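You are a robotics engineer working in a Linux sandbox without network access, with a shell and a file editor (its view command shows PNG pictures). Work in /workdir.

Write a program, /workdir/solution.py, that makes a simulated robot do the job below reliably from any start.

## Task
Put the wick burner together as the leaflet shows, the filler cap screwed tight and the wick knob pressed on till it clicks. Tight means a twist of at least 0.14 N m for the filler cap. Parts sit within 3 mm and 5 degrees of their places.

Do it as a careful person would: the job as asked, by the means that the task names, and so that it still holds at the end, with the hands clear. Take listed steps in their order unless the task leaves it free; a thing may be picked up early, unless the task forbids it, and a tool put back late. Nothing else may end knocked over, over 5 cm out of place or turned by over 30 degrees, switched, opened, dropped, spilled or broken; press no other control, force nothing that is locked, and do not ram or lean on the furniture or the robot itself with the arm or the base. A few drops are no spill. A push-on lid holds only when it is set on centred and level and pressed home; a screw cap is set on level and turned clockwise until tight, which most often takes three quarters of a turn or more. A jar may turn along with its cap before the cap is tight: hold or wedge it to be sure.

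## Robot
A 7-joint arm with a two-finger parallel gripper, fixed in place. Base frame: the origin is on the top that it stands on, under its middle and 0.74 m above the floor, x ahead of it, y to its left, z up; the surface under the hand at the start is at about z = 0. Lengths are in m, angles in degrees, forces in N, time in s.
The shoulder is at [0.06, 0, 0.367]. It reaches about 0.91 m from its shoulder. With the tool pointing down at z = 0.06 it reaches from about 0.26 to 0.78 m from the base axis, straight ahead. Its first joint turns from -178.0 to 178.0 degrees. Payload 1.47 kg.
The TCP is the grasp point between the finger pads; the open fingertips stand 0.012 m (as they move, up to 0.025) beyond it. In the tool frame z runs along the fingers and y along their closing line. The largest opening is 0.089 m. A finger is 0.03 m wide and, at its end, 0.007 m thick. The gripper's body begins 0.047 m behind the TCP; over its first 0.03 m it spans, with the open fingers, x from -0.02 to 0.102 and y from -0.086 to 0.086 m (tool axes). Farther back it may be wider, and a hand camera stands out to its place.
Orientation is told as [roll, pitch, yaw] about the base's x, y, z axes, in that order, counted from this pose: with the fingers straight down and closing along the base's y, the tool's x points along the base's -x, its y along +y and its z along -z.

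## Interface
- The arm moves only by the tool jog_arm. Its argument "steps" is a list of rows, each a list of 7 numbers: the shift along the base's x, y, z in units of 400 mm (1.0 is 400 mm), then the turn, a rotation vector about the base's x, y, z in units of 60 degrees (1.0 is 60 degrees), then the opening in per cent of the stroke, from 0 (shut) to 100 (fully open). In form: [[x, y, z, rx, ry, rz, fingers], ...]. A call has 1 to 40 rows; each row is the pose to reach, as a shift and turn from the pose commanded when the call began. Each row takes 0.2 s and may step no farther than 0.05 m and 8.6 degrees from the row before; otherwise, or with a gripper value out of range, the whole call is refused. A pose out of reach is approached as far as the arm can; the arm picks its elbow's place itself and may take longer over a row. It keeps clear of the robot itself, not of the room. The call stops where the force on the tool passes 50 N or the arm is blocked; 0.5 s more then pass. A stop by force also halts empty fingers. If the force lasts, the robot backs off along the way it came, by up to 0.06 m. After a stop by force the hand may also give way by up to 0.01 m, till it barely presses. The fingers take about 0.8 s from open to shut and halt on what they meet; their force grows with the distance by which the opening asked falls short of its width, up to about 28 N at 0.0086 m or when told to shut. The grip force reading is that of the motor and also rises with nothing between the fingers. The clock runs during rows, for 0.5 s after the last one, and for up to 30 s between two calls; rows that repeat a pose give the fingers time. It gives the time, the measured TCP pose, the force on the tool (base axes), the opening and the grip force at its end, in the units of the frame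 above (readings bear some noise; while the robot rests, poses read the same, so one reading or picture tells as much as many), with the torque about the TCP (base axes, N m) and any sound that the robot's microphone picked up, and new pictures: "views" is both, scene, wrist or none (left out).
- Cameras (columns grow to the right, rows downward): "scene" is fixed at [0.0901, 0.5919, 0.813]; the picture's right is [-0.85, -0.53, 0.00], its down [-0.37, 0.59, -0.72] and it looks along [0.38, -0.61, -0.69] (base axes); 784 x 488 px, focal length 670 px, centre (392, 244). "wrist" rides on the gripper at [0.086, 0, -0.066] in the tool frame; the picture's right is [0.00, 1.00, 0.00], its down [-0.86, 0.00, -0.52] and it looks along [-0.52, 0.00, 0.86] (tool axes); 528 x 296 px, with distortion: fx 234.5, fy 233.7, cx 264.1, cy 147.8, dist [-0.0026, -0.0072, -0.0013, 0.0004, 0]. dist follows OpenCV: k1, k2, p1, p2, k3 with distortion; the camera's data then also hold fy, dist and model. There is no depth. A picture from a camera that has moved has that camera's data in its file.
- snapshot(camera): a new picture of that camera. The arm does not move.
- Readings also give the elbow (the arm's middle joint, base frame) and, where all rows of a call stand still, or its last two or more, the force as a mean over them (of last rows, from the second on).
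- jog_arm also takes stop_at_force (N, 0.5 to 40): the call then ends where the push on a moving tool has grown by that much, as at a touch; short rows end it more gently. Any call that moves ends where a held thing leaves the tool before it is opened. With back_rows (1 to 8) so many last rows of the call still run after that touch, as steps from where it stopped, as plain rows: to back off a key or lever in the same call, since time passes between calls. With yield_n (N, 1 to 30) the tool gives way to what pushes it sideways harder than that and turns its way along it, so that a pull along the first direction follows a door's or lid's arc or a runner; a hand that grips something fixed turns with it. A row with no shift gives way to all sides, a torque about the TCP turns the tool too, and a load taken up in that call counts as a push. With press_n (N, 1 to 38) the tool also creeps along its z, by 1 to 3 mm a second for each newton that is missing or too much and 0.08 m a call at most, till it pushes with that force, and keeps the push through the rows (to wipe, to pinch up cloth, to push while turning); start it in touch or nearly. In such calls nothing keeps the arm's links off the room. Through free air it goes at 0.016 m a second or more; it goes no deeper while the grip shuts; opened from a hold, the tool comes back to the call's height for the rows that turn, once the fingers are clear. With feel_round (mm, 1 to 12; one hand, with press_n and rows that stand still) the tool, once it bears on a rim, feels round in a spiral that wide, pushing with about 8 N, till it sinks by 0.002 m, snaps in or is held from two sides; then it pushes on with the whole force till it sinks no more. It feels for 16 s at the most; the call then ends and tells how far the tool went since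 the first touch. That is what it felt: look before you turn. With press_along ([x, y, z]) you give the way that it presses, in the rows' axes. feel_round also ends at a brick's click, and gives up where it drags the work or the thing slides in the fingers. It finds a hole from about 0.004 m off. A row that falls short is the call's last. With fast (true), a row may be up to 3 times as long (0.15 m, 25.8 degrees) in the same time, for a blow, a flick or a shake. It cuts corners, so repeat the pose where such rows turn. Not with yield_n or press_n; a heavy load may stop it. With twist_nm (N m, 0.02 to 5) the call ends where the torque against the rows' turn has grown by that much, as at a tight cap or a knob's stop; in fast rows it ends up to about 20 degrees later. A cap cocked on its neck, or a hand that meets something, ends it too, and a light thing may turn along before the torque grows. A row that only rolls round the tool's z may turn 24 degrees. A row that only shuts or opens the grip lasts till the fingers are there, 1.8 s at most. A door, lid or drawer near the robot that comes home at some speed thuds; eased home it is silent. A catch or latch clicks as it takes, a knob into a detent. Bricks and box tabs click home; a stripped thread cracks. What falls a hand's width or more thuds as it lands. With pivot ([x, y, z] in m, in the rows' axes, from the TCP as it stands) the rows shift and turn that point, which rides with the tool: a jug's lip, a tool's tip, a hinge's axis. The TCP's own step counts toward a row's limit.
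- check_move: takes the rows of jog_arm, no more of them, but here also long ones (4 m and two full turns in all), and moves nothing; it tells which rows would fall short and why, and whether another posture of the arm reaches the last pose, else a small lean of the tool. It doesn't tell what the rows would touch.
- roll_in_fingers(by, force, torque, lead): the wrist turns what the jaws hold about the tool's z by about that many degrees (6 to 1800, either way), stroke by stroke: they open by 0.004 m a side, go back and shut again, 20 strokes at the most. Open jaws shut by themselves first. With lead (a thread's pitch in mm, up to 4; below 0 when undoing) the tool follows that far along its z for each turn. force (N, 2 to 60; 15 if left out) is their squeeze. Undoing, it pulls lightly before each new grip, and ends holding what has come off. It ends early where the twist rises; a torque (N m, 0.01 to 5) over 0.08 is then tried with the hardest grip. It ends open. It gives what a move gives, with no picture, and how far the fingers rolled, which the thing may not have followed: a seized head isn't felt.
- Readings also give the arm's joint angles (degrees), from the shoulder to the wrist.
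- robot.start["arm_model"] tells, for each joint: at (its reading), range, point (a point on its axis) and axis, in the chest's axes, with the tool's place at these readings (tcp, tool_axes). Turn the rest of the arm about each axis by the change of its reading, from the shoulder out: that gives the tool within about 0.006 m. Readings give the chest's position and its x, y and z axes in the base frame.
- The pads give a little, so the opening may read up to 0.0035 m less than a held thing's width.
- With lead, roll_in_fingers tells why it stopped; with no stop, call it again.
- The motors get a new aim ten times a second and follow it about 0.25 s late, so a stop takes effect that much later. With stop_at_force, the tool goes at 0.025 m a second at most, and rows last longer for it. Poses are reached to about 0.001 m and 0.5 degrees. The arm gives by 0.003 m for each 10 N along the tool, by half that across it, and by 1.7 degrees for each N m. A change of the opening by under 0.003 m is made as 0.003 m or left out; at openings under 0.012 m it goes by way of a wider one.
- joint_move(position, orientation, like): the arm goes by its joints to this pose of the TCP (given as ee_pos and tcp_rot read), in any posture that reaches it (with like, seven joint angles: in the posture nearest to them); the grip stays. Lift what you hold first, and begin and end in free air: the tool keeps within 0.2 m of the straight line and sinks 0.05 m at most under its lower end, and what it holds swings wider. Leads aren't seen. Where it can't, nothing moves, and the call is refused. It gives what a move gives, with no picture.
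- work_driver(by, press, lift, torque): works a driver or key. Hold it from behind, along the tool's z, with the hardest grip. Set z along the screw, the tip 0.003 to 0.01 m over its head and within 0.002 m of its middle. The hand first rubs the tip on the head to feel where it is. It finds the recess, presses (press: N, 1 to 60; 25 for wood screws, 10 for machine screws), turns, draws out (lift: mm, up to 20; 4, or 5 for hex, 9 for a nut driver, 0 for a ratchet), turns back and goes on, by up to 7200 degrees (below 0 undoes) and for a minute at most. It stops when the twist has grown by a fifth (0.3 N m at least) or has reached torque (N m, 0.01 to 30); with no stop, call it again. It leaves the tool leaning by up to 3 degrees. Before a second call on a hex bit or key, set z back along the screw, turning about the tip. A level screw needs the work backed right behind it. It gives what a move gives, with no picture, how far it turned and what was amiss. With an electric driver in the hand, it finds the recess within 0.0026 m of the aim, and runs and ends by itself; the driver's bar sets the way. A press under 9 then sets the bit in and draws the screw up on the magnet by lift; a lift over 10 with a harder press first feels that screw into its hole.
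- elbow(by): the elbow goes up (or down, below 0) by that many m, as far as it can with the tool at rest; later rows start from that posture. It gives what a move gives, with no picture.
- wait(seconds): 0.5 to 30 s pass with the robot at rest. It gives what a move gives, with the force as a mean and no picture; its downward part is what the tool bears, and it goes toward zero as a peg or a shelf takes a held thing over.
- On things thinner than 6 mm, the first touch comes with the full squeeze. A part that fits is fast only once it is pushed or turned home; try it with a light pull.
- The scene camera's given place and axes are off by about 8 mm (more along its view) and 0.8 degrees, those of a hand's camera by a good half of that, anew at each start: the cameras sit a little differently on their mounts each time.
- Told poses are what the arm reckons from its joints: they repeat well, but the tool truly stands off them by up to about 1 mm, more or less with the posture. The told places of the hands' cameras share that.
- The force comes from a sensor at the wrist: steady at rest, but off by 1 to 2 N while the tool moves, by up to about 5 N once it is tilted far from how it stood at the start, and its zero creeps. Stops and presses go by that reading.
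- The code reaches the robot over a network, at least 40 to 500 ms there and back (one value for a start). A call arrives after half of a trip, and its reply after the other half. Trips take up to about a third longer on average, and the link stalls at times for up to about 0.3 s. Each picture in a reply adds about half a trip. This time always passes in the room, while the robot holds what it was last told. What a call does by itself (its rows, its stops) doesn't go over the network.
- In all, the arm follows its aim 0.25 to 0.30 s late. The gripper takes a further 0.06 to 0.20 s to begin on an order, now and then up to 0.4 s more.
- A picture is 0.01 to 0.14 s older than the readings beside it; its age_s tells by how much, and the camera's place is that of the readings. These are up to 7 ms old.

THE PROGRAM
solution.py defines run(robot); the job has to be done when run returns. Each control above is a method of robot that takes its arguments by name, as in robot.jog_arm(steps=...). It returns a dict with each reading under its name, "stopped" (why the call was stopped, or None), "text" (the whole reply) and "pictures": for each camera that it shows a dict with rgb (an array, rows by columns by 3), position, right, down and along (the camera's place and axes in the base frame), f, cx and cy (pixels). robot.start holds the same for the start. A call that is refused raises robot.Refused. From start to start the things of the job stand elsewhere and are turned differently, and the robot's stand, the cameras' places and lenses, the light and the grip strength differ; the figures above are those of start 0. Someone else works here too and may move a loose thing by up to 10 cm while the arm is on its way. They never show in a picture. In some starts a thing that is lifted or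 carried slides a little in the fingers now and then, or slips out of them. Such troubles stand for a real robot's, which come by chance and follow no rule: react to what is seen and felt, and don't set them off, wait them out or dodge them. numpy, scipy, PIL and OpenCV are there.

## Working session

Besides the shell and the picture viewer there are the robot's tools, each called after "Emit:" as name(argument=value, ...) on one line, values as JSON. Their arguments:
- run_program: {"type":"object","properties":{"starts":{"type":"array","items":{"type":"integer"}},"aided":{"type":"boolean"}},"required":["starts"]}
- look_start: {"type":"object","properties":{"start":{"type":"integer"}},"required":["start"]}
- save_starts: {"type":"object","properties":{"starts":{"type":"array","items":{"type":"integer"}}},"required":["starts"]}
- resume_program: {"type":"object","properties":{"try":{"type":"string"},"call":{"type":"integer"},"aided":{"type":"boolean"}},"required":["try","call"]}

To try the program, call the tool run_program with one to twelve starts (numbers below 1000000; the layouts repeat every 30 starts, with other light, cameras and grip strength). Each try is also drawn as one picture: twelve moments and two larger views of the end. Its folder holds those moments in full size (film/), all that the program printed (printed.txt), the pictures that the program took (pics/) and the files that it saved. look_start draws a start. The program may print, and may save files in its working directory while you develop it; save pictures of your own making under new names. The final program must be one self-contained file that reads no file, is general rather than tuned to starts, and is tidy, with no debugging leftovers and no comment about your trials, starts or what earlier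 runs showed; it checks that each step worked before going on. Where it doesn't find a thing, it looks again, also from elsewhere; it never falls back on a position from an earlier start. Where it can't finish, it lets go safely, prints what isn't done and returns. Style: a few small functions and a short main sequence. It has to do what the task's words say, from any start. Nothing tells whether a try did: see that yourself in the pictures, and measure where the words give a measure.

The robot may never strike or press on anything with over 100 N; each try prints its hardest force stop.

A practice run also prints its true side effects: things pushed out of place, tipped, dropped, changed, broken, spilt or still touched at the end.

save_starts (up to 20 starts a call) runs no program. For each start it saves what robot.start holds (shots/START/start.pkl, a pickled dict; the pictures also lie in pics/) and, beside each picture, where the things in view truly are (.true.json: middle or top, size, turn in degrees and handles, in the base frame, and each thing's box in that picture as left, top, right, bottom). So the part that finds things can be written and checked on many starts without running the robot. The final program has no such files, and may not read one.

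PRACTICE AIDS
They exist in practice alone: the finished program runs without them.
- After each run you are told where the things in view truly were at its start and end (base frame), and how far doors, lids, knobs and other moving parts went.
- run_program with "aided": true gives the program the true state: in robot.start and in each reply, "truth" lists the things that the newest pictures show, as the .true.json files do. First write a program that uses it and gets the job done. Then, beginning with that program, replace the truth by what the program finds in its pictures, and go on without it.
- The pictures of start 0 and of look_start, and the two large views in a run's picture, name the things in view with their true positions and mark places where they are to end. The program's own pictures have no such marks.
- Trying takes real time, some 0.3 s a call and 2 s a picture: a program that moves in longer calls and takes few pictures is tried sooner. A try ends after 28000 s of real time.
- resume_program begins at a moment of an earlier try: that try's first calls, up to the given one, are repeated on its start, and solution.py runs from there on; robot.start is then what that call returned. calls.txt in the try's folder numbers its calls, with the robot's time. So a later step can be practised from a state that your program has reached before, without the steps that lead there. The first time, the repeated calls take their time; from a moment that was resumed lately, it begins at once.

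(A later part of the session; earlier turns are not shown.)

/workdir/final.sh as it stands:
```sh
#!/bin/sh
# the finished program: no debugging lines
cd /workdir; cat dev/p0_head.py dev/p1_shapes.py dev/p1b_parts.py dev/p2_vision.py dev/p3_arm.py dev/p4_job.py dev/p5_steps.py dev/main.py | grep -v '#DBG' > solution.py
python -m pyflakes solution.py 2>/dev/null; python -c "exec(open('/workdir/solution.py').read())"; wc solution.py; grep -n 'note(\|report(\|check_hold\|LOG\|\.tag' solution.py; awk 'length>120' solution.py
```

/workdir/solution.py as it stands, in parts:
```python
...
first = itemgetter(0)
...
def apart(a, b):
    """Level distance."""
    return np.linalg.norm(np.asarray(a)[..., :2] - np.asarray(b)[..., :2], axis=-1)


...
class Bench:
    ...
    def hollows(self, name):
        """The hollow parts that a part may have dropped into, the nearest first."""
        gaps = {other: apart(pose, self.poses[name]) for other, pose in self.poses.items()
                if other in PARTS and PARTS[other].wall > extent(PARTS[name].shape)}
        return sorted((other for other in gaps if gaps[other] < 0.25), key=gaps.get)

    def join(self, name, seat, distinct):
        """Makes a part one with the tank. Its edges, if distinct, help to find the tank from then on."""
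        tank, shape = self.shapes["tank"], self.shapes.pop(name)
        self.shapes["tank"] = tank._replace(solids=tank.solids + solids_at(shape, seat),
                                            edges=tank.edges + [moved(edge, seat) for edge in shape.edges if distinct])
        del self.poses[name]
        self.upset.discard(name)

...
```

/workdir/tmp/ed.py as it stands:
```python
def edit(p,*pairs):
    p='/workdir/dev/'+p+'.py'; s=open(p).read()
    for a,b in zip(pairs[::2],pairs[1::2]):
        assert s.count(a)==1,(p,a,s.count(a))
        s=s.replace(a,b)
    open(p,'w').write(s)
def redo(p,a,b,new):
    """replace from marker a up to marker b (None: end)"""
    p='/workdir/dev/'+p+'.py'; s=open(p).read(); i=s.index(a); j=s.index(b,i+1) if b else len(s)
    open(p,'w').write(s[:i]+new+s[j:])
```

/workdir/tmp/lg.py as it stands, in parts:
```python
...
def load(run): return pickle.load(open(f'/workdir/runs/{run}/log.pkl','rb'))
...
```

View /workdir/tmp/a.png

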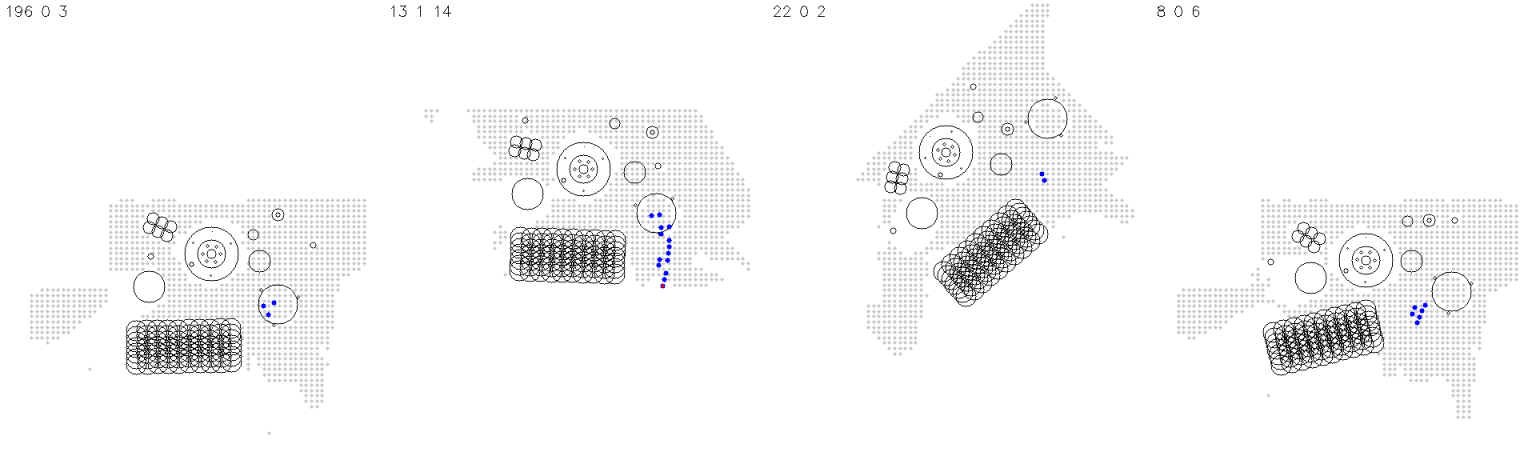

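```bash
cd /workdir && cat > tmp/x.py <<'EOF'
exec(open('tmp/ed.py').read())
redo('p4_job', '    def hollows(', '    def join(', '''    def hollows(self, name):
        """The tall hollow parts that a part may have dropped into, the nearest first."""
        gaps = {other: apart(pose, self.poses[name]) for other, pose in self.poses.items()
                if other in ("wide sleeve", "wind shield") and other != name}
        return sorted((other for other in gaps if gaps[other] < 0.25), key=gaps.get)

''')
EOF
python tmp/x.py && ./final.sh && diff tmp/final_046.py solution.py; cp solution.py tmp/final_053.py; rm -rf tmp/dev_053; cp -r dev tmp/dev_053
```

```text
 1425  8932 68733 solution.py
717c717
<         self.before, self.shots, self.hue = [], [], None
---
>         self.before, self.shots, self.hue, self.sightings, self.covers = [], [], None, [], []
731c731,739
<         return [s for name, pose in self.poses.items() if name not in but for s in solids_at(self.shapes[name], pose)]
---
>         """The solids of all things but some. A loose hollow part counts as filled."""
>         return [s if name == "tank" else s._replace(bore=0)
>                 for name, pose in self.poses.items() if name not in but for s in solids_at(self.shapes[name], pose)]
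> 
>     def steadied(self, pose):
>         """The tank's pose. Once the wide sleeve hides its tubes, its turn is the median of its last sightings there."""
>         self.sightings = [seen for seen in self.sightings[-6:] if apart(seen, pose) < 0.01] + [pose]
>         change = np.median([wrap(seen[5] - pose[5]) for seen in self.sightings])
>         return pose if "wide sleeve" in self.shapes else upright(pose, pose[5] + change)
735c743
<         self.poses[name] = pose
---
>         self.poses[name] = self.steadied(pose) if name == "tank" else pose
742c750
<         """Notes that a part has come down at a place, whichever way up."""
---
>         """Notes that a part has come down near a place, whichever way up."""
745a754,759
>     def hollows(self, name):
>         """The tall hollow parts that a part may have dropped into, the nearest first."""
>         gaps = {other: apart(pose, self.poses[name]) for other, pose in self.poses.items()
>                 if other in ("wide sleeve", "wind shield") and other != name}
>         return sorted((other for other in gaps if gaps[other] < 0.25), key=gaps.get)
> 
972c986,989
<         shots, upset = [look_at(arm, bench, name)], name in bench.upset
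---
>         try:
>             shots, upset = [look_at(arm, bench, name)], name in bench.upset
>         except Blocked:
>             continue
1120a1138,1148
> def sight_hold(arm, shot):
>     """Takes from a picture how a part whose seat is shallow has slid or swung in the fingers."""
>     part = arm.part
>     if part.ledge - part.seat[2] < 0.015:
>         poses = [arm.carried - upright(slide * UP) for slide in np.arange(0, 0.016, 0.0005)]
>         if part.name == "pan support":
>             poses.append(refine(part.shape, arm.carried, [shot], LOOSE, (12, 8, 6, 4, 2.5, 1.5, 1.5)))
>         scores = [max(match(part.shape, pose, [shot])[0], 0.7 * SEEN) for pose in poses]
>         arm.hold = in_hand(arm.tcp, arm.axes, poses[np.argmax(scores)])
> 
> 
1124c1152
<     The ledge seems higher if the part has slid down in the fingers.
---
>     The seat and the ledge seem higher if the part has slid down in the fingers.
1127c1155,1156
<     for shift in (middle, *polar(0.0016, range(0, 360, 60)), middle, *polar(0.003, range(0, 360, 45)), middle):
---
>     shifts = (middle, *polar(0.0016, range(0, 360, 60)), middle, *polar(0.003, range(0, 360, 45)), middle)
>     for dab, shift in enumerate(shifts):
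1128a1158,1160
>         if dab == 0 and arm.part.wall and height > 0.4 * rise:
>             sight_hold(arm, arm.shot(whole=True))
>             height = arm.carried[2] - pose[2]
1196a1229,1244
> def take_away(arm, bench, name):
>     """Picks up a part that is in the way. If that fails, its place is in doubt."""
>     try:
>         pick(arm, bench, name)
>     finally:
>         if not arm.part:
>             bench.upset.add(name)
> 
> 
> def uncover(arm, bench, name):
>     """Picks up the next hollow part that a lost part may have dropped into."""
>     back_off(arm)
>     take_away(arm, bench, bench.covers[0])
>     bench.lose(name, bench.poses[bench.covers.pop(0)])
> 
> 
1198,1199c1246,1247
<     """Gets a part freshly into a nearly upright hand, moving what is in the way."""
<     for _ in range(6):
---
>     """Gets a part freshly into a nearly upright hand, moving what is in the way or may be covering it."""
>     for _ in range(8):
1204c1252,1253
<             if pick(arm, bench, name):
---
>             ready, bench.covers = pick(arm, bench, name), []
>             if ready:
1206,1207c1255,1261
<         except Blocked:
<             pick(arm, bench, neighbour(bench, name))
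---
>         except Trouble as trouble:
>             if bench.covers and not arm.part and not isinstance(trouble, Lost):
>                 uncover(arm, bench, name)
>             elif isinstance(trouble, Blocked):
>                 take_away(arm, bench, neighbour(bench, name))
>             else:
>                 raise
1220,1227c1274,1277
<     """Looks at the tank from over a seat and, if that is shallow, at how the part has slid or swung in the fingers."""
<     shot, part = arm.shot(whole=True), arm.part
<     if part.ledge - part.seat[2] < 0.015:
<         poses = [arm.carried - upright(slide * UP) for slide in np.arange(0, 0.012, 0.0005)]
<         if part.name == "pan support":
<             poses.append(refine(part.shape, arm.carried, [shot], LOOSE, (12, 8, 6, 4, 2.5, 1.5, 1.5)))
<         arm.hold = in_hand(arm.tcp, arm.axes, max(poses, key=lambda pose: match(part.shape, pose, [shot])[0]))
<     sight_tank(arm, bench, shot.without(part.shape.solids, arm.carried))
---
>     """Looks at the held part and the tank from over a seat."""
>     shot = arm.shot(whole=True)
>     sight_hold(arm, shot)
>     sight_tank(arm, bench, shot.without(arm.part.shape.solids, arm.carried))
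1347c1397
<                 done = 0
---
>                 done, bench.covers = 0, bench.hollows(trouble.name)
```

Emit:
run_program(starts=[204,205,206,207,208,209,210,211,212,213,214,215])

```text
start 204: the program ran to its end; ended at 1872 s after 810 calls; force stops 0; side effects: none; picture: runs/053_start204/film.png
truly, at the start (base frame, m): stove tank middle [0.298, -0.421, 0.086], turned 131.0 degrees; stove wick middle [0.267, -0.192, 0.025], turned 112.0 degrees; stove wick middle [0.253, -0.159, 0.025], turned 112.0 degrees; stove wick middle [0.24, -0.126, 0.025], turned 112.0 degrees; stove wick middle [0.234, -0.206, 0.025], turned 112.0 degrees; stove wick middle [0.22, -0.172, 0.025], turned 112.0 degrees; stove wick middle [0.206, -0.139, 0.025], turned 112.0 degrees; narrow burner sleeve middle [0.503, -0.368, 0.036], turned 117.0 degrees; flame spreader middle [0.603, -0.514, 0.012], turned 133.0 degrees; wide burner sleeve middle [0.414, -0.555, 0.039], turned 135.0 degrees; wind shield middle [0.091, -0.3, 0.049], turned 116.0 degrees; pan support middle [0.483, -0.707, 0.013], turned 125.0 degrees; filler cap middle [0.584, -0.61, 0.009], turned 121.0 degrees; wick knob middle [0.117, -0.144, 0.011], turned 153.0 degrees; leaflet middle [-0.012, -0.538, 0.133], turned 129.0 degrees
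truly, at the end (base frame, m): stove tank middle [0.297, -0.42, 0.086], turned 130.0 degrees; stove wick middle [0.33, -0.415, 0.081], turned -57.0 degrees; stove wick middle [0.319, -0.445, 0.081], turned -164.0 degrees; stove wick middle [0.286, -0.451, 0.081], turned 114.0 degrees; stove wick middle [0.275, -0.395, 0.081], turned 108.0 degrees; stove wick middle [0.309, -0.389, 0.081], turned 104.0 degrees; narrow burner sleeve middle [0.298, -0.42, 0.094], turned 76.0 degrees; flame spreader middle [0.298, -0.421, 0.135], turned 113.0 degrees; wide burner sleeve middle [0.298, -0.419, 0.097], turned -139.0 degrees; wind shield middle [0.297, -0.419, 0.101], turned 46.0 degrees; pan support middle [0.293, -0.425, 0.173], turned 130.0 degrees; wick knob middle [0.363, -0.365, 0.069], turned -28.0 degrees; wick holder middle [0.237, -0.166, 0.011], turned 112.0 degrees
wick 3: the wick 3 has slipped away
wick 5: the wick 5 has slipped away
wide sleeve: it does not meet its seat

start 205: the program ran to its end; ended at 1246 s after 615 calls; force stops 0; side effects: none; picture: runs/053_start205/film.png
truly, at the start (base frame, m): stove tank middle [0.51, -0.058, 0.086], turned -176.0 degrees; stove wick middle [0.331, 0.012, 0.025], turned -174.0 degrees; stove wick middle [0.295, 0.008, 0.025], turned -174.0 degrees; stove wick middle [0.259, 0.004, 0.025], turned -174.0 degrees; stove wick middle [0.335, -0.024, 0.025], turned -174.0 degrees; stove wick middle [0.299, -0.028, 0.025], turned -174.0 degrees; stove wick middle [0.263, -0.032, 0.025], turned -174.0 degrees; narrow burner sleeve middle [0.707, 0.002, 0.036], turned 179.0 degrees; flame spreader middle [0.759, 0.082, 0.012], turned 148.0 degrees; wide burner sleeve middle [0.699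, -0.095, 0.039], turned -178.0 degrees; wind shield middle [0.304, -0.148, 0.049], turned -171.0 degrees; pan support middle [0.85, -0.224, 0.013], turned -177.0 degrees; filler cap middle [0.791, -0.074, 0.009], turned 155.0 degrees; wick knob middle [0.19, 0.1, 0.011], turned -176.0 degrees; wick holder middle [0.297, -0.01, 0.011], turned -174.0 degrees; leaflet middle [0.46, -0.361, 0.133], turned 173.0 degrees
truly, at the end (base frame, m): stove tank middle [0.489, -0.154, 0.086], turned -175.0 degrees; stove wick middle [0.471, -0.127, 0.081], turned 172.0 degrees; stove wick middle [0.508, -0.181, 0.081], turned -169.0 degrees; stove wick middle [0.522, -0.151, 0.081], turned 70.0 degrees; stove wick middle [0.503, -0.124, 0.081], turned 114.0 degrees; narrow burner sleeve middle [0.489, -0.154, 0.094], turned 99.0 degrees; flame spreader middle [0.49, -0.154, 0.135], turned 129.0 degrees; wide burner sleeve middle [0.489, -0.155, 0.097], turned 173.0 degrees; wind shield middle [0.49, -0.154, 0.101], turned -80.0 degrees; pan support middle [0.49, -0.16, 0.173], turned -175.0 degrees; wick knob middle [0.482, -0.068, 0.069], turned 125.0 degrees; leaflet middle [0.46, -0.361, 0.133], turned 173.0 degrees; wick holder middle [0.298, -0.01, 0.011], turned -174.0 degrees

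start 206: the program ran to its end; ended at 1101 s after 571 calls; force stops 0; side effects: none; picture: runs/053_start206/film.png
truly, at the start (base frame, m): stove tank middle [0.505, -0.047, 0.086], turned -177.0 degrees; stove wick middle [0.321, 0.095, 0.025], turned -159.0 degrees; stove wick middle [0.287, 0.082, 0.025], turned -159.0 degrees; stove wick middle [0.254, 0.069, 0.025], turned -159.0 degrees; stove wick middle [0.334, 0.062, 0.025], turned -159.0 degrees; stove wick middle [0.3, 0.049, 0.025], turned -159.0 degrees; stove wick middle [0.267, 0.036, 0.025], turned -159.0 degrees; narrow burner sleeve middle [0.667, -0.01, 0.036], turned 178.0 degrees; flame spreader middle [0.669, 0.082, 0.012], turned -178.0 degrees; wide burner sleeve middle [0.683, -0.109, 0.039], turned -175.0 degrees; wind shield middle [0.284, -0.122, 0.049], turned 179.0 degrees; pan support middle [0.861, -0.224, 0.013], turned -148.0 degrees; filler cap middle [0.737, 0.015, 0.009], turned 167.0 degrees; wick knob middle [0.193, -0.005, 0.011], turned 175.0 degrees; wick holder middle [0.294, 0.066, 0.011], turned -159.0 degrees
truly, at the end (base frame, m): stove tank middle [0.505, -0.048, 0.086], turned -176.0 degrees; stove wick middle [0.519, -0.019, 0.081], turned -26.0 degrees; stove wick middle [0.538, -0.046, 0.081], turned 35.0 degrees; stove wick middle [0.524, -0.076, 0.081], turned -165.0 degrees; stove wick middle [0.49, -0.078, 0.081], turned 145.0 degrees; narrow burner sleeve middle [0.505, -0.049, 0.094], turned -161.0 degrees; flame spreader middle [0.505, -0.05, 0.135], turned 172.0 degrees; wide burner sleeve middle [0.504, -0.049, 0.097], turned -165.0 degrees; wind shield middle [0.504, -0.049, 0.101], turned -162.0 degrees; pan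 support middle [0.506, -0.055, 0.173], turned -176.0 degrees; filler cap middle [0.433, -0.096, 0.062], turned -175.0 degrees; wick knob middle [0.5, 0.038, 0.069], turned 176.0 degrees; leaflet middle [0.434, -0.39, 0.133], turned 176.0 degrees; wick holder middle [0.294, 0.066, 0.011], turned -159.0 degrees
wick knob: the grip missed

start 207: the program ran to its end; ended at 1252 s after 580 calls; force stops 0; side effects: none; picture: runs/053_start207/film.png
truly, at the start (base frame, m): stove tank middle [0.494, 0.059, 0.086], turned -176.0 degrees; stove wick middle [0.31, 0.147, 0.025], turned -155.0 degrees; stove wick middle [0.277, 0.132, 0.025], turned -155.0 degrees; stove wick middle [0.245, 0.116, 0.025], turned -155.0 degrees; stove wick middle [0.325, 0.114, 0.025], turned -155.0 degrees; stove wick middle [0.293, 0.099, 0.025], turned -155.0 degrees; stove wick middle [0.26, 0.084, 0.025], turned -155.0 degrees; narrow burner sleeve middle [0.68, 0.182, 0.036], turned -150.0 degrees; flame spreader middle [0.76, 0.094, 0.012], turned -176.0 degrees; wide burner sleeve middle [0.717, -0.003, 0.039], turned -178.0 degrees; wind shield middle [0.27, -0.048, 0.049], turned -174.0 degrees; pan support middle [0.889, -0.078, 0.013], turned 152.0 degrees; filler cap middle [0.869, 0.166, 0.009], turned -150.0 degrees; wick knob middle [0.276, 0.205, 0.011], turned 177.0 degrees; wick holder middle [0.285, 0.115, 0.011], turned -155.0 degrees
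truly, at the end (base frame, m): stove tank middle [0.493, 0.06, 0.086], turned -177.0 degrees; stove wick middle [0.508, 0.089, 0.081], turned -141.0 degrees; stove wick middle [0.527, 0.062, 0.081], turned 39.0 degrees; stove wick middle [0.512, 0.033, 0.081], turned 172.0 degrees; stove wick middle [0.475, 0.087, 0.081], turned -140.0 degrees; narrow burner sleeve middle [0.494, 0.06, 0.094], turned 169.0 degrees; flame spreader middle [0.495, 0.06, 0.135], turned -176.0 degrees; wide burner sleeve middle [0.494, 0.06, 0.097], turned -168.0 degrees; wind shield middle [0.493, 0.06, 0.101], turned -162.0 degrees; pan support middle [0.494, 0.054, 0.173], turned -177.0 degrees; wick knob middle [0.488, 0.146, 0.069], turned 147.0 degrees; wick holder middle [0.285, 0.115, 0.011], turned -155.0 degrees; leaflet middle [0.462, -0.242, 0.133], turned -178.0 degrees
filler cap: the filler cap has slipped away

start 208: the program ran to its end; ended at 1100 s after 531 calls; force stops 0; side effects: none; picture: runs/053_start208/film.png
truly, at the start (base frame, m): stove tank middle [0.502, -0.097, 0.086], turned -175.0 degrees; stove wick middle [0.435, 0.109, 0.025], turned -179.0 degrees; stove wick middle [0.399, 0.109, 0.025], turned -179.0 degrees; stove wick middle [0.363, 0.109, 0.025], turned -179.0 degrees; stove wick middle [0.436, 0.073, 0.025], turned -179.0 degrees; stove wick middle [0.4, 0.073, 0.025], turned -179.0 degrees; stove wick middle [0.364, 0.073, 0.025], turned -179.0 degrees; narrow burner sleeve middle [0.606, 0.06, 0.036], turned -171.0 degrees; flame spreader middle [0.731, 0.09, 0.012], turned -148.0 degrees; wide burner sleeve middle [0.687, -0.104, 0.039], turned -169.0 degrees; wind shield middle [0.264, -0.15, 0.049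], turned -173.0 degrees; pan support middle [0.864, -0.187, 0.013], turned -178.0 degrees; filler cap middle [0.8, 0.012, 0.009], turned 174.0 degrees; wick knob middle [0.254, 0.074, 0.011], turned 178.0 degrees; wick holder middle [0.4, 0.091, 0.011], turned -179.0 degrees; leaflet middle [0.472, -0.377, 0.133], turned -167.0 degrees
truly, at the end (base frame, m): stove tank middle [0.501, -0.098, 0.086], turned -176.0 degrees; stove wick middle [0.482, -0.071, 0.081], turned 175.0 degrees; stove wick middle [0.52, -0.125, 0.081], turned -143.0 degrees; stove wick middle [0.534, -0.095, 0.081], turned -141.0 degrees; stove wick middle [0.515, -0.068, 0.081], turned 4.0 degrees; narrow burner sleeve middle [0.501, -0.098, 0.094], turned 159.0 degrees; flame spreader middle [0.501, -0.097, 0.135], turned -166.0 degrees; wide burner sleeve middle [0.5, -0.098, 0.097], turned -170.0 degrees; wind shield middle [0.5, -0.097, 0.101], turned -155.0 degrees; pan support middle [0.501, -0.104, 0.173], turned -176.0 degrees; wick knob middle [0.494, -0.012, 0.069], turned 162.0 degrees; wick holder middle [0.4, 0.091, 0.011], turned -180.0 degrees; leaflet middle [0.472, -0.377, 0.133], turned -167.0 degrees

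start 209: the program ran to its end; ended at 1442 s after 678 calls; force stops 1, the hardest at 50 N; side effects: none; picture: runs/053_start209/film.png
truly, at the start (base frame, m): stove tank middle [0.3, -0.393, 0.086], turned 132.0 degrees; stove wick middle [0.258, -0.207, 0.025], turned 124.0 degrees; stove wick middle [0.238, -0.177, 0.025], turned 124.0 degrees; stove wick middle [0.218, -0.147, 0.025], turned 124.0 degrees; stove wick middle [0.229, -0.227, 0.025], turned 124.0 degrees; stove wick middle [0.208, -0.197, 0.025], turned 124.0 degrees; stove wick middle [0.188, -0.168, 0.025], turned 124.0 degrees; narrow burner sleeve middle [0.432, -0.521, 0.036], turned 153.0 degrees; flame spreader middle [0.568, -0.496, 0.012], turned 130.0 degrees; wide burner sleeve middle [0.33, -0.624, 0.039], turned 153.0 degrees; wind shield middle [0.125, -0.287, 0.049], turned 133.0 degrees; pan support middle [0.456, -0.734, 0.013], turned 138.0 degrees; filler cap middle [0.614, -0.621, 0.009], turned 148.0 degrees; wick knob middle [0.078, -0.15, 0.011], turned 145.0 degrees; leaflet middle [-0.053, -0.422, 0.133], turned 138.0 degrees; wick holder middle [0.223, -0.187, 0.011], turned 124.0 degrees
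truly, at the end (base frame, m): stove tank middle [0.3, -0.393, 0.086], turned 132.0 degrees; stove wick middle [0.332, -0.387, 0.081], turned -44.0 degrees; stove wick middle [0.322, -0.418, 0.081], turned -24.0 degrees; stove wick middle [0.29, -0.425, 0.081], turned 136.0 degrees; stove wick middle [0.31, -0.362, 0.081], turned 107.0 degrees; narrow burner sleeve middle [0.3, -0.394, 0.094], turned 134.0 degrees; flame spreader middle [0.3, -0.395, 0.135], turned 120.0 degrees; wide burner sleeve middle [0.3, -0.394, 0.097], turned 164.0 degrees; wind shield middle [0.3, -0.394, 0.101], turned 61.0 degrees; pan support middle [0.295, -0.398, 0.173], turned 131.0 degrees; wick knob middle [0.364, -0.336, 0.069], turned 38.0 degrees; wick holder middle [0.223, -0.188, 0.011], turned 124.0 degrees
wide sleeve: stopped in row 4: the force on the tool passed its limit at 50 N (the readings are from after the stop); the commanded pose is now the measured one
wide sleeve: the wide sleeve has slipped away
wind shield: the wind shield has slipped away

start 210: the program ran to its end; ended at 1237 s after 577 calls; force stops 0; side effects: none; picture: runs/053_start210/film.png
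truly, at the start (base frame, m): stove tank middle [0.501, -0.11, 0.086], turned 171.0 degrees; stove wick middle [0.367, 0.105, 0.025], turned -174.0 degrees; stove wick middle [0.331, 0.101, 0.025], turned -174.0 degrees; stove wick middle [0.295, 0.097, 0.025], turned -174.0 degrees; stove wick middle [0.371, 0.069, 0.025], turned -174.0 degrees; stove wick middle [0.335, 0.065, 0.025], turned -174.0 degrees; stove wick middle [0.299, 0.061, 0.025], turned -174.0 degrees; narrow burner sleeve middle [0.647, 0.085, 0.036], turned -175.0 degrees; flame spreader middle [0.733, 0.088, 0.012], turned -157.0 degrees; wide burner sleeve middle [0.687, -0.095, 0.039], turned -179.0 degrees; wind shield middle [0.258, -0.111, 0.049], turned 175.0 degrees; pan support middle [0.851, -0.244, 0.013], turned 164.0 degrees; filler cap middle [0.822, 0.021, 0.009], turned -162.0 degrees; wick knob middle [0.205, 0.031, 0.011], turned -149.0 degrees; wick holder middle [0.333, 0.083, 0.011], turned -174.0 degrees
truly, at the end (base frame, m): stove tank middle [0.5, -0.109, 0.086], turned 170.0 degrees; stove wick middle [0.522, -0.084, 0.081], turned -55.0 degrees; stove wick middle [0.533, -0.115, 0.081], turned 175.0 degrees; stove wick middle [0.512, -0.14, 0.081], turned 165.0 degrees; stove wick middle [0.489, -0.078, 0.081], turned 146.0 degrees; narrow burner sleeve middle [0.501, -0.109, 0.094], turned 133.0 degrees; flame spreader middle [0.5, -0.109, 0.135], turned -178.0 degrees; wide burner sleeve middle [0.5, -0.109, 0.097], turned 151.0 degrees; wind shield middle [0.5, -0.108, 0.101], turned 172.0 degrees; pan support middle [0.499, -0.115, 0.173], turned 170.0 degrees; wick knob middle [0.515, -0.025, 0.069], turned -140.0 degrees; wick holder middle [0.333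, 0.083, 0.011], turned -174.0 degrees; leaflet middle [0.359, -0.373, 0.133], turned 173.0 degrees

start 211: the program ran to its end; ended at 1053 s after 548 calls; force stops 0; side effects: none; picture: runs/053_start211/film.png
truly, at the start (base frame, m): stove tank middle [0.513, -0.093, 0.086], turned 179.0 degrees; stove wick middle [0.327, 0.056, 0.025], turned -176.0 degrees; stove wick middle [0.291, 0.054, 0.025], turned -176.0 degrees; stove wick middle [0.256, 0.051, 0.025], turned -176.0 degrees; stove wick middle [0.33, 0.021, 0.025], turned -176.0 degrees; stove wick middle [0.294, 0.018, 0.025], turned -176.0 degrees; stove wick middle [0.258, 0.015, 0.025], turned -176.0 degrees; narrow burner sleeve middle [0.571, 0.087, 0.036], turned -163.0 degrees; flame spreader middle [0.705, 0.091, 0.012], turned -155.0 degrees; wide burner sleeve middle [0.681, -0.085, 0.039], turned -179.0 degrees; wind shield middle [0.285, -0.168, 0.049], turned 179.0 degrees; pan support middle [0.857, -0.179, 0.013], turned 151.0 degrees; filler cap middle [0.731, 0.002, 0.009], turned -176.0 degrees; wick knob middle [0.233, -0.064, 0.011], turned -158.0 degrees; wick holder middle [0.293, 0.036, 0.011], turned -176.0 degrees
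truly, at the end (base frame, m): stove tank middle [0.513, -0.093, 0.086], turned 179.0 degrees; stove wick middle [0.53, -0.065, 0.081], turned -148.0 degrees; stove wick middle [0.546, -0.094, 0.081], turned 22.0 degrees; stove wick middle [0.529, -0.122, 0.081], turned -178.0 degrees; stove wick middle [0.496, -0.122, 0.081], turned 133.0 degrees; stove wick middle [0.48, -0.093, 0.081], turned 173.0 degrees; narrow burner sleeve middle [0.514, -0.094, 0.094], turned 158.0 degrees; flame spreader middle [0.514, -0.094, 0.135], turned -175.0 degrees; wide burner sleeve middle [0.513, -0.094, 0.097], turned 161.0 degrees; wind shield middle [0.514, -0.094, 0.101], turned -60.0 degrees; pan support middle [0.513, -0.1, 0.173], turned 179.0 degrees; filler cap middle [0.438, -0.135, 0.062], turned 162.0 degrees; wick knob middle [0.515, -0.007, 0.069], turned -78.0 degrees; leaflet middle [0.464, -0.418, 0.133], turned 179.0 degrees; wick holder middle [0.292, 0.036, 0.011], turned -176.0 degrees

start 212: the program ran to its end; ended at 1239 s after 634 calls; force stops 0; side effects: none; picture: runs/053_start212/film.png
truly, at the start (base frame, m): stove tank middle [0.494, -0.067, 0.086], turned -179.0 degrees; stove wick middle [0.332, 0.104, 0.025], turned -174.0 degrees; stove wick middle [0.296, 0.1, 0.025], turned -174.0 degrees; stove wick middle [0.26, 0.097, 0.025], turned -174.0 degrees; stove wick middle [0.335, 0.068, 0.025], turned -174.0 degrees; stove wick middle [0.3, 0.064, 0.025], turned -174.0 degrees; stove wick middle [0.264, 0.061, 0.025], turned -174.0 degrees; narrow burner sleeve middle [0.688, -0.011, 0.036], turned -160.0 degrees; flame spreader middle [0.745, 0.086, 0.012], turned -161.0 degrees; wide burner sleeve middle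 [0.669, -0.136, 0.039], turned 175.0 degrees; wind shield middle [0.305, -0.114, 0.049], turned -177.0 degrees; pan support middle [0.854, -0.159, 0.013], turned -152.0 degrees; filler cap middle [0.856, 0.023, 0.009], turned -178.0 degrees; wick knob middle [0.208, -0.084, 0.011], turned -171.0 degrees; leaflet middle [0.485, -0.395, 0.133], turned 170.0 degrees; wick holder middle [0.298, 0.082, 0.011], turned -174.0 degrees
truly, at the end (base frame, m): stove tank middle [0.492, -0.068, 0.086], turned -179.0 degrees; stove wick middle [0.509, -0.04, 0.081], turned 15.0 degrees; stove wick middle [0.525, -0.067, 0.081], turned 15.0 degrees; stove wick middle [0.51, -0.097, 0.081], turned 178.0 degrees; stove wick middle [0.476, -0.097, 0.081], turned 129.0 degrees; narrow burner sleeve middle [0.493, -0.069, 0.094], turned 169.0 degrees; flame spreader middle [0.493, -0.07, 0.135], turned 179.0 degrees; wide burner sleeve middle [0.493, -0.069, 0.097], turned -174.0 degrees; wind shield middle [0.492, -0.069, 0.101], turned 82.0 degrees; pan support middle [0.493, -0.075, 0.173], turned -179.0 degrees; filler cap middle [0.419, -0.113, 0.062], turned 151.0 degrees; wick knob middle [0.491, 0.018, 0.069], turned -11.0 degrees; leaflet middle [0.485, -0.395, 0.133], turned 170.0 degrees; wick holder middle [0.298, 0.082, 0.011], turned -174.0 degrees

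start 213: the program ran to its end; ended at 1094 s after 581 calls; force stops 0; side effects: none; picture: runs/053_start213/film.png
truly, at the start (base frame, m): stove tank middle [0.5, -0.033, 0.086], turned 170.0 degrees; stove wick middle [0.331, 0.045, 0.025], turned 173.0 degrees; stove wick middle [0.295, 0.049, 0.025], turned 173.0 degrees; stove wick middle [0.259, 0.054, 0.025], turned 173.0 degrees; stove wick middle [0.326, 0.009, 0.025], turned 173.0 degrees; stove wick middle [0.29, 0.014, 0.025], turned 173.0 degrees; stove wick middle [0.255, 0.018, 0.025], turned 173.0 degrees; narrow burner sleeve middle [0.665, 0.089, 0.036], turned -177.0 degrees; flame spreader middle [0.757, 0.093, 0.012], turned -167.0 degrees; wide burner sleeve middle [0.702, -0.126, 0.039], turned 167.0 degrees; wind shield middle [0.275, -0.198, 0.049], turned -143.0 degrees; pan support middle [0.863, -0.169, 0.013], turned -173.0 degrees; filler cap middle [0.773, -0.034, 0.009], turned -161.0 degrees; wick knob middle [0.197, 0.072, 0.011], turned -144.0 degrees; wick holder middle [0.293, 0.031, 0.011], turned 173.0 degrees
truly, at the end (base frame, m): stove tank middle [0.499, -0.032, 0.086], turned 169.0 degrees; stove wick middle [0.521, -0.007, 0.081], turned 12.0 degrees; stove wick middle [0.532, -0.038, 0.081], turned 22.0 degrees; stove wick middle [0.511, -0.063, 0.081], turned 162.0 degrees; stove wick middle [0.489, -0.001, 0.081], turned -175.0 degrees; narrow burner sleeve middle [0.5, -0.032, 0.094], turned 132.0 degrees; flame spreader middle [0.5, -0.031, 0.135], turned -124.0 degrees; wide burner sleeve middle [0.499, -0.031, 0.097], turned 175.0 degrees; wind shield middle [0.498, -0.032, 0.101], turned -173.0 degrees; pan support middle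 [0.498, -0.039, 0.173], turned 169.0 degrees; wick knob middle [0.515, 0.052, 0.069], turned -44.0 degrees; wick holder middle [0.293, 0.031, 0.011], turned 173.0 degrees
flame spreader: the grip missed

start 214: the program ran to its end; ended at 1286 s after 610 calls; force stops 0; side effects: none; picture: runs/053_start214/film.png
truly, at the start (base frame, m): stove tank middle [0.505, -0.038, 0.086], turned 180.0 degrees; stove wick middle [0.349, 0.008, 0.025], turned 173.0 degrees; stove wick middle [0.314, 0.013, 0.025], turned 173.0 degrees; stove wick middle [0.278, 0.017, 0.025], turned 173.0 degrees; stove wick middle [0.345, -0.027, 0.025], turned 173.0 degrees; stove wick middle [0.309, -0.023, 0.025], turned 173.0 degrees; stove wick middle [0.274, -0.019, 0.025], turned 173.0 degrees; narrow burner sleeve middle [0.683, 0.031, 0.036], turned 154.0 degrees; flame spreader middle [0.782, 0.087, 0.012], turned -145.0 degrees; wide burner sleeve middle [0.685, -0.114, 0.039], turned -175.0 degrees; wind shield middle [0.297, -0.169, 0.049], turned 177.0 degrees; pan support middle [0.867, -0.173, 0.013], turned -143.0 degrees; filler cap middle [0.803, 0.002, 0.009], turned -144.0 degrees; wick knob middle [0.197, 0.038, 0.011], turned 175.0 degrees; leaflet middle [0.339, -0.357, 0.133], turned -177.0 degrees; wick holder middle [0.312, -0.005, 0.011], turned 173.0 degrees
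truly, at the end (base frame, m): stove tank middle [0.505, -0.038, 0.086], turned 180.0 degrees; stove wick middle [0.473, -0.038, 0.081], turned 155.0 degrees; stove wick middle [0.489, -0.066, 0.081], turned -108.0 degrees; stove wick middle [0.522, -0.066, 0.081], turned -146.0 degrees; stove wick middle [0.538, -0.038, 0.081], turned 53.0 degrees; stove wick middle [0.521, -0.009, 0.081], turned -23.0 degrees; narrow burner sleeve middle [0.506, -0.038, 0.094], turned 124.0 degrees; flame spreader middle [0.507, -0.038, 0.135], turned -154.0 degrees; wide burner sleeve middle [0.504, -0.037, 0.097], turned -165.0 degrees; wind shield middle [0.505, -0.037, 0.101], turned 108.0 degrees; pan support middle [0.505, -0.045, 0.173], turned -180.0 degrees; filler cap middle [0.431, -0.081, 0.062], turned 66.0 degrees; wick knob middle [0.505, 0.048, 0.069], turned -176.0 degrees; wick holder middle [0.311, -0.005, 0.011], turned 173.0 degrees; leaflet middle [0.339, -0.357, 0.133], turned -177.0 degrees
wick knob: the grip missed
wind shield: the wind shield has slipped away

start 215: the program ran to its end; ended at 1140 s after 635 calls; force stops 0; side effects: none; picture: runs/053_start215/film.png
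truly, at the start (base frame, m): stove tank middle [0.506, -0.112, 0.086], turned -172.0 degrees; stove wick middle [0.312, 0.037, 0.025], turned -162.0 degrees; stove wick middle [0.278, 0.026, 0.025], turned -162.0 degrees; stove wick middle [0.244, 0.015, 0.025], turned -162.0 degrees; stove wick middle [0.323, 0.002, 0.025], turned -162.0 degrees; stove wick middle [0.289, -0.009, 0.025], turned -162.0 degrees; stove wick middle [0.255, -0.019, 0.025], turned -162.0 degrees; narrow burner sleeve middle [0.578, 0.081, 0.036], turned 140.0 degrees; flame spreader middle [0.742, 0.038, 0.012], turned -180.0 degrees; wide burner sleeve middle [0.716, -0.166, 0.039], turned 178.0 degrees; wind shield middle [0.272, -0.199, 0.049], turned -176.0 degrees; pan support middle [0.877, -0.135, 0.013], turned -178.0 degrees; filler cap middle [0.81, 0.07, 0.009], turned -173.0 degrees; wick knob middle [0.155, -0.123, 0.011], turned 169.0 degrees; leaflet middle [0.371, -0.42, 0.133], turned -176.0 degrees; wick holder middle [0.283, 0.009, 0.011], turned -162.0 degrees
truly, at the end (base frame, m): stove tank middle [0.506, -0.113, 0.086], turned -172.0 degrees; stove wick middle [0.518, -0.082, 0.081], turned 51.0 degrees; stove wick middle [0.539, -0.108, 0.081], turned 107.0 degrees; stove wick middle [0.526, -0.139, 0.081], turned -153.0 degrees; stove wick middle [0.486, -0.087, 0.081], turned -174.0 degrees; narrow burner sleeve middle [0.506, -0.113, 0.094], turned 113.0 degrees; flame spreader middle [0.507, -0.114, 0.135], turned 160.0 degrees; wide burner sleeve middle [0.507, -0.113, 0.097], turned 174.0 degrees; wind shield middle [0.507, -0.113, 0.101], turned 123.0 degrees; pan support middle [0.507, -0.12, 0.173], turned -172.0 degrees; wick knob middle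 [0.494, -0.027, 0.069], turned -119.0 degrees; wick holder middle [0.284, 0.008, 0.011], turned -162.0 degrees
```

```bash
cd /workdir && python tmp/endchk.py 053 204:0.297,-0.42,130 205:0.489,-0.154,-175 206:0.505,-0.048,-176 207:0.493,0.06,-177 208:0.501,-0.098,-176 209:0.3,-0.393,132 210:0.5,-0.109,170 211:0.513,-0.093,179 212:0.492,-0.068,-179 213:0.499,-0.032,169 214:0.505,-0.038,180 215:0.506,-0.113,-172; ls runs/053_start209 | head; grep -n -i "stop\|50 N" runs/053_start209/calls.txt | cut -c1-200 | tail -30
```

```text
calls.txt
film
film.png
pics
printed.txt
solution.py
```

View /workdir/tmp/a.png

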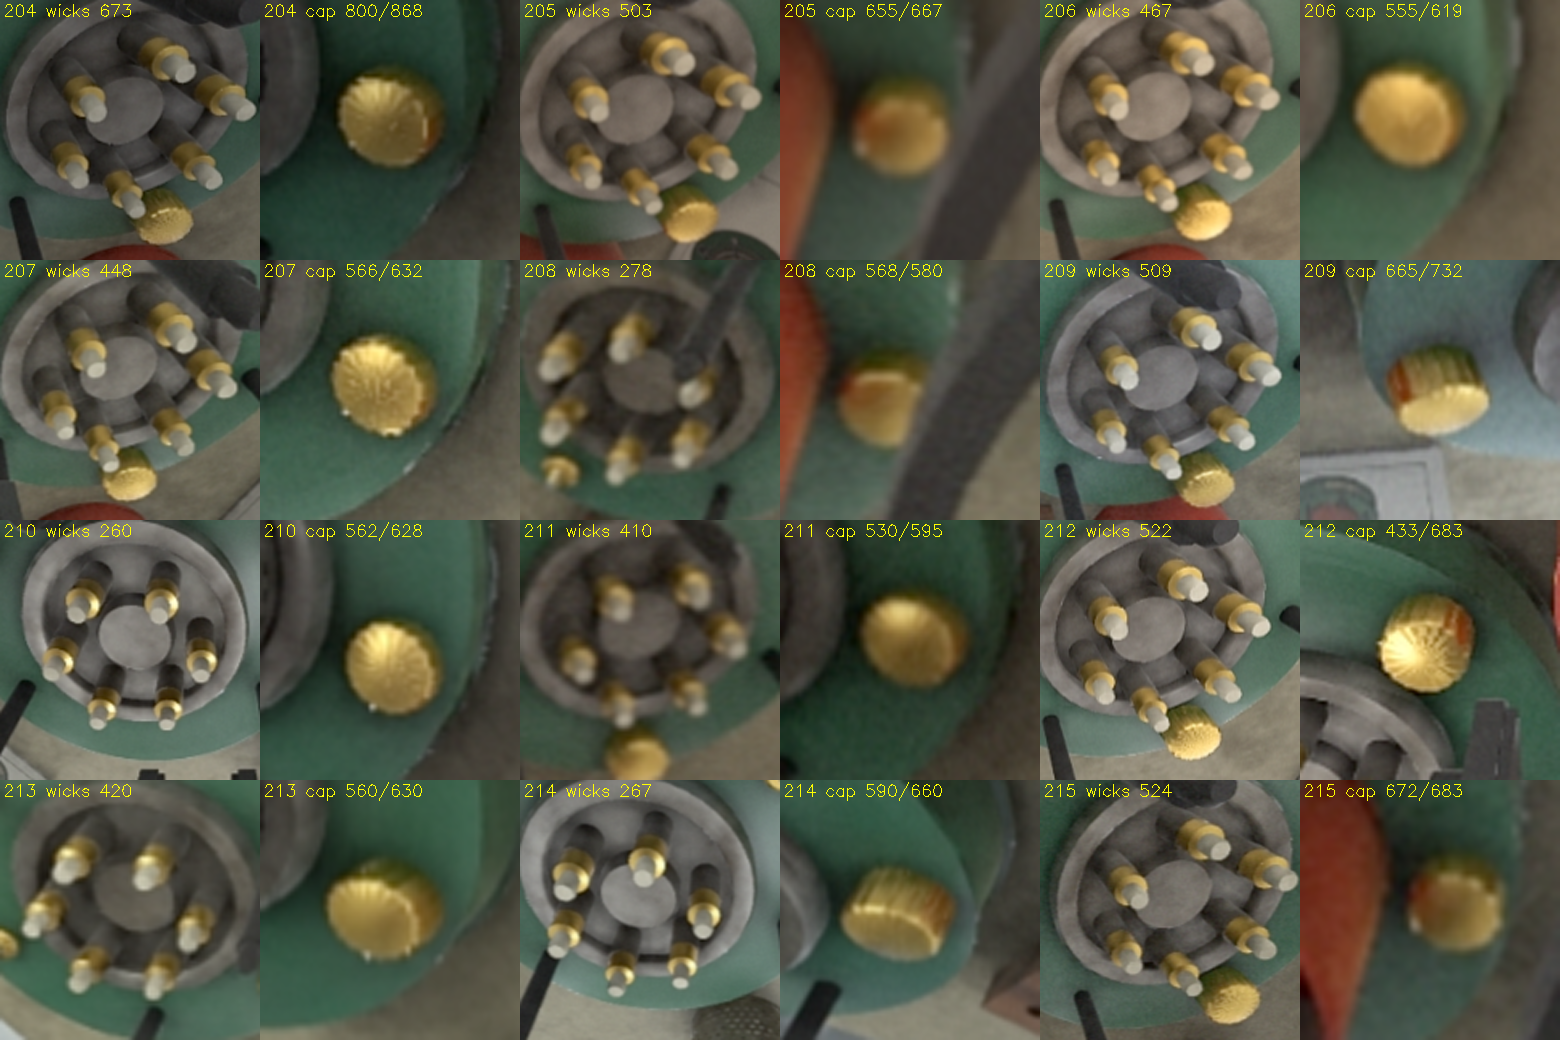

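```bash
cd /workdir && sed -n '1,3p' runs/053_start209/calls.txt | cut -c1-250; grep -n "passed\|force" runs/053_start209/calls.txt | cut -c1-160 | grep -v stop_at_force | tail; cat tmp/un.py; ls runs/053_start209/pics | grep png | awk -F_ '$1>500 && $1<620' | tr '\n' ' '
```

```text
1 4.8 s jog_arm
2 6.0 s jog_arm
3 8.3 s jog_arm
# usage: un.py run first last -> montage of an unaided run's wrist pictures (picture numbers)
import cv2,numpy as np,glob,sys
run=sys.argv[1]; fs=sorted(glob.glob(f'/workdir/runs/{run}/pics/*_wrist.png'))
if len(sys.argv)==3: fs=[f for f in fs if str(int(f[-13:-10])) in sys.argv[2].split(',')]
else: fs=[f for f in fs if int(sys.argv[2])<=int(f[-13:-10])<=int(sys.argv[3])]
n=3 if len(fs)<=9 else 4 if len(fs)<=20 else 5
ims=[]
for f in fs:
    im=cv2.imread(f); im=np.uint8(255*(im/255)**.8); im=cv2.resize(im,None,fx=3/n,fy=3/n,interpolation=cv2.INTER_AREA); cv2.putText(im,f[-13:-10],(3,14),0,.5,(0,255,255),1); ims.append(im)
while len(ims)%n: ims.append(ims[0]*0)
cv2.imwrite('/workdir/tmp/a.png',np.vstack([np.hstack(ims[k:k+n]) for k in range(0,len(ims),n)]))
509_wrist.png 514_wrist.png 517_wrist.png 526_wrist.png 529_wrist.png 538_wrist.png 542_wrist.png 545_wrist.png 556_wrist.png 562_wrist.png 567_wrist.png 571_wrist.png 575_wrist.png 583_wrist.png 586_wrist.png 597_wrist.png 602_wrist.png 606_wrist.png 615_wrist.png 618_wrist.png 
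```

```bash
cd /workdir && python tmp/un.py 053_start209 538 618; python - <<'EOF'
import json,glob
for f in sorted(glob.glob('runs/053_start209/pics/*_wrist.json')):
    n=int(f.split('/')[-1].split('_')[0])
    if 538<=n<=618:
        d=json.load(open(f)); print(n,[round(x,3) for x in d['position']],[round(x,2) for x in d['along']])
EOF
```

```text
538 [0.319, -0.479, 0.289] [-0.11, 0.5, -0.86]
542 [0.185, -0.713, 0.363] [0.44, 0.27, -0.86]
545 [0.325, -0.721, 0.232] [-0.2, 0.48, -0.85]
556 [0.474, -0.538, 0.363] [-0.44, -0.27, -0.86]
562 [0.153, -0.566, 0.193] [0.73, -0.24, -0.64]
567 [0.504, -0.558, 0.193] [-0.71, -0.28, -0.64]
571 [0.359, -0.441, 0.192] [-0.12, -0.76, -0.64]
575 [0.401, -0.689, 0.232] [-0.2, 0.48, -0.86]
583 [0.176, -0.603, 0.44] [-0.02, 0.52, -0.86]
586 [0.379, -0.446, 0.325] [-0.26, 0.44, -0.86]
597 [0.381, -0.448, 0.3] [-0.27, 0.44, -0.86]
602 [0.425, -0.586, 0.362] [0.44, 0.27, -0.85]
606 [0.628, -0.561, 0.186] [-0.35, 0.38, -0.86]
615 [0.176, -0.584, 0.398] [-0.01, 0.52, -0.85]
618 [0.344, -0.467, 0.328] [-0.27, 0.43, -0.86]
```

View /workdir/tmp/a.png

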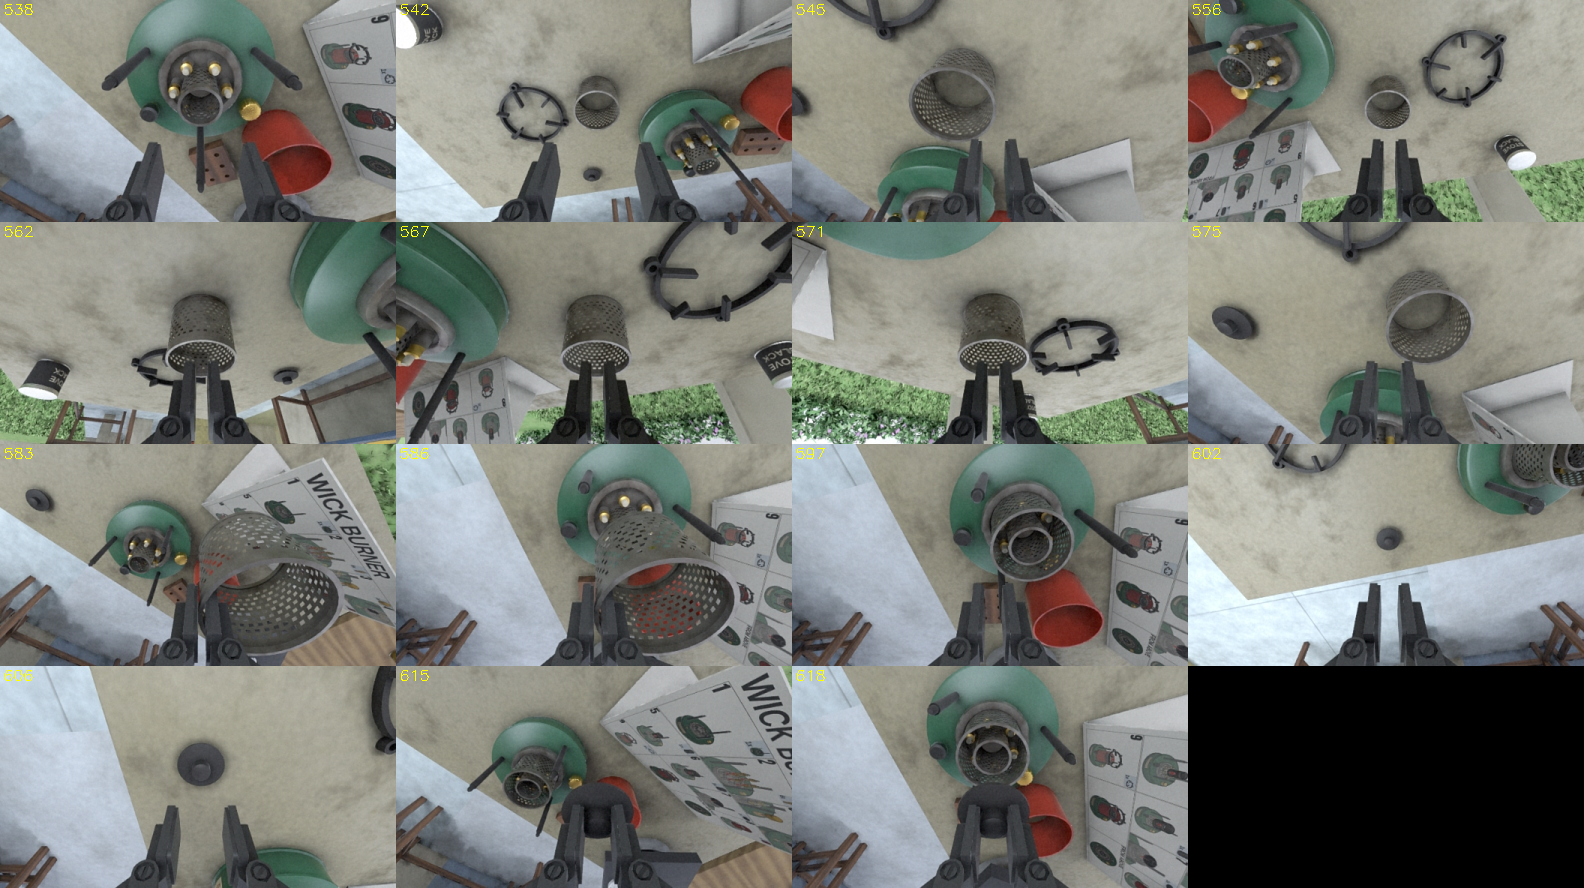

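```bash
cd /workdir && ls runs/053_start209/pics | grep png | awk -F_ '{printf "%s ",$1}' | tr ' ' '\n' | grep -n "^545$\|^556$"; grep -n snapshot runs/053_start209/calls.txt | awk '{printf "%d:%s ", NR, $1}' | tr ' ' '\n' | sed -n '105,135p' | tr '\n' ' '; echo; awk '$1>=495 && $1<=520' runs/053_start209/calls.txt | tr '\n' ';'; ls runs/053_start209/film
```

```text
74:545
75:556

495 1058.4 s jog_arm;496 1061.3 s jog_arm;497 1063.1 s jog_arm;498 1064.7 s jog_arm;499 1067.2 s jog_arm;500 1069.0 s jog_arm;501 1071.5 s jog_arm;502 1075.7 s jog_arm;503 1076.1 s check_move;504 1080.0 s jog_arm;505 1080.3 s snapshot;506 1083.7 s check_move;507 1088.2 s jog_arm;508 1092.8 s jog_arm;509 1094.0 s jog_arm;510 1094.4 s snapshot;511 1094.9 s check_move;512 1099.4 s jog_arm;513 1104.0 s jog_arm;514 1106.5 s jog_arm;515 1106.8 s snapshot;516 1107.3 s check_move;517 1111.8 s jog_arm;518 1114.0 s jog_arm;519 1114.3 s snapshot;520 1118.9 s check_move;00_0s.png
01_38s.png
02_97s.png
03_160s.png
04_235s.png
05_331s.png
06_516s.png
07_710s.png
08_926s.png
09_1093s.png
10_1282s.png
11_1442s.png
```

```bash
cd /workdir && ls runs/053_start209/pics | head -4; grep snapshot runs/053_start209/calls.txt | sed -n '70,75p'; awk '$1>=484 && $1<=506' runs/053_start209/calls.txt | tr '\n' ';'; cat runs/053_start209/pics/545_wrist.json | head -c 600
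```

```text
000_scene.json
000_scene.png
000_wrist.json
000_wrist.png
487 1041.1 s snapshot
491 1048.9 s snapshot
494 1057.0 s snapshot
505 1080.3 s snapshot
510 1094.4 s snapshot
515 1106.8 s snapshot
484 1037.6 s jog_arm;485 1039.3 s jog_arm;486 1040.7 s jog_arm;487 1041.1 s snapshot;488 1044.0 s jog_arm;489 1044.4 s check_move;490 1048.5 s jog_arm;491 1048.9 s snapshot;492 1052.3 s check_move;493 1056.6 s jog_arm;494 1057.0 s snapshot;495 1058.4 s jog_arm;496 1061.3 s jog_arm;497 1063.1 s jog_arm;498 1064.7 s jog_arm;499 1067.2 s jog_arm;500 1069.0 s jog_arm;501 1071.5 s jog_arm;502 1075.7 s jog_arm;503 1076.1 s check_move;504 1080.0 s jog_arm;505 1080.3 s snapshot;506 1083.7 s check_move;{"position": [0.325, -0.7207, 0.2316], "right": [-0.9226, -0.3855, -0.0018], "down": [-0.3303, 0.788, 0.5196], "along": [-0.1989, 0.4801, -0.8544], "f": 234.5, "cx": 264.1, "cy": 147.8, "fy": 233.7, "dist": [-0.0026, -0.0072, -0.0013, 0.0004, 0], "model": "radial", "age_s": 0.112}
```

```bash
cd /workdir && cmp solution.py tmp/final_053.py && cat > solution.py <<'EOF'
def show(r):
    print(r["text"][:420].replace("\n", " | "))
    for t in r.get("truth") or []:
        if "wide" in t["name"]: print(t)


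def run(robot):
    show(robot.start)
    show(robot.snapshot(camera="wrist"))
    show(robot.snapshot(camera="scene"))
EOF
```

```text
(no output)
```

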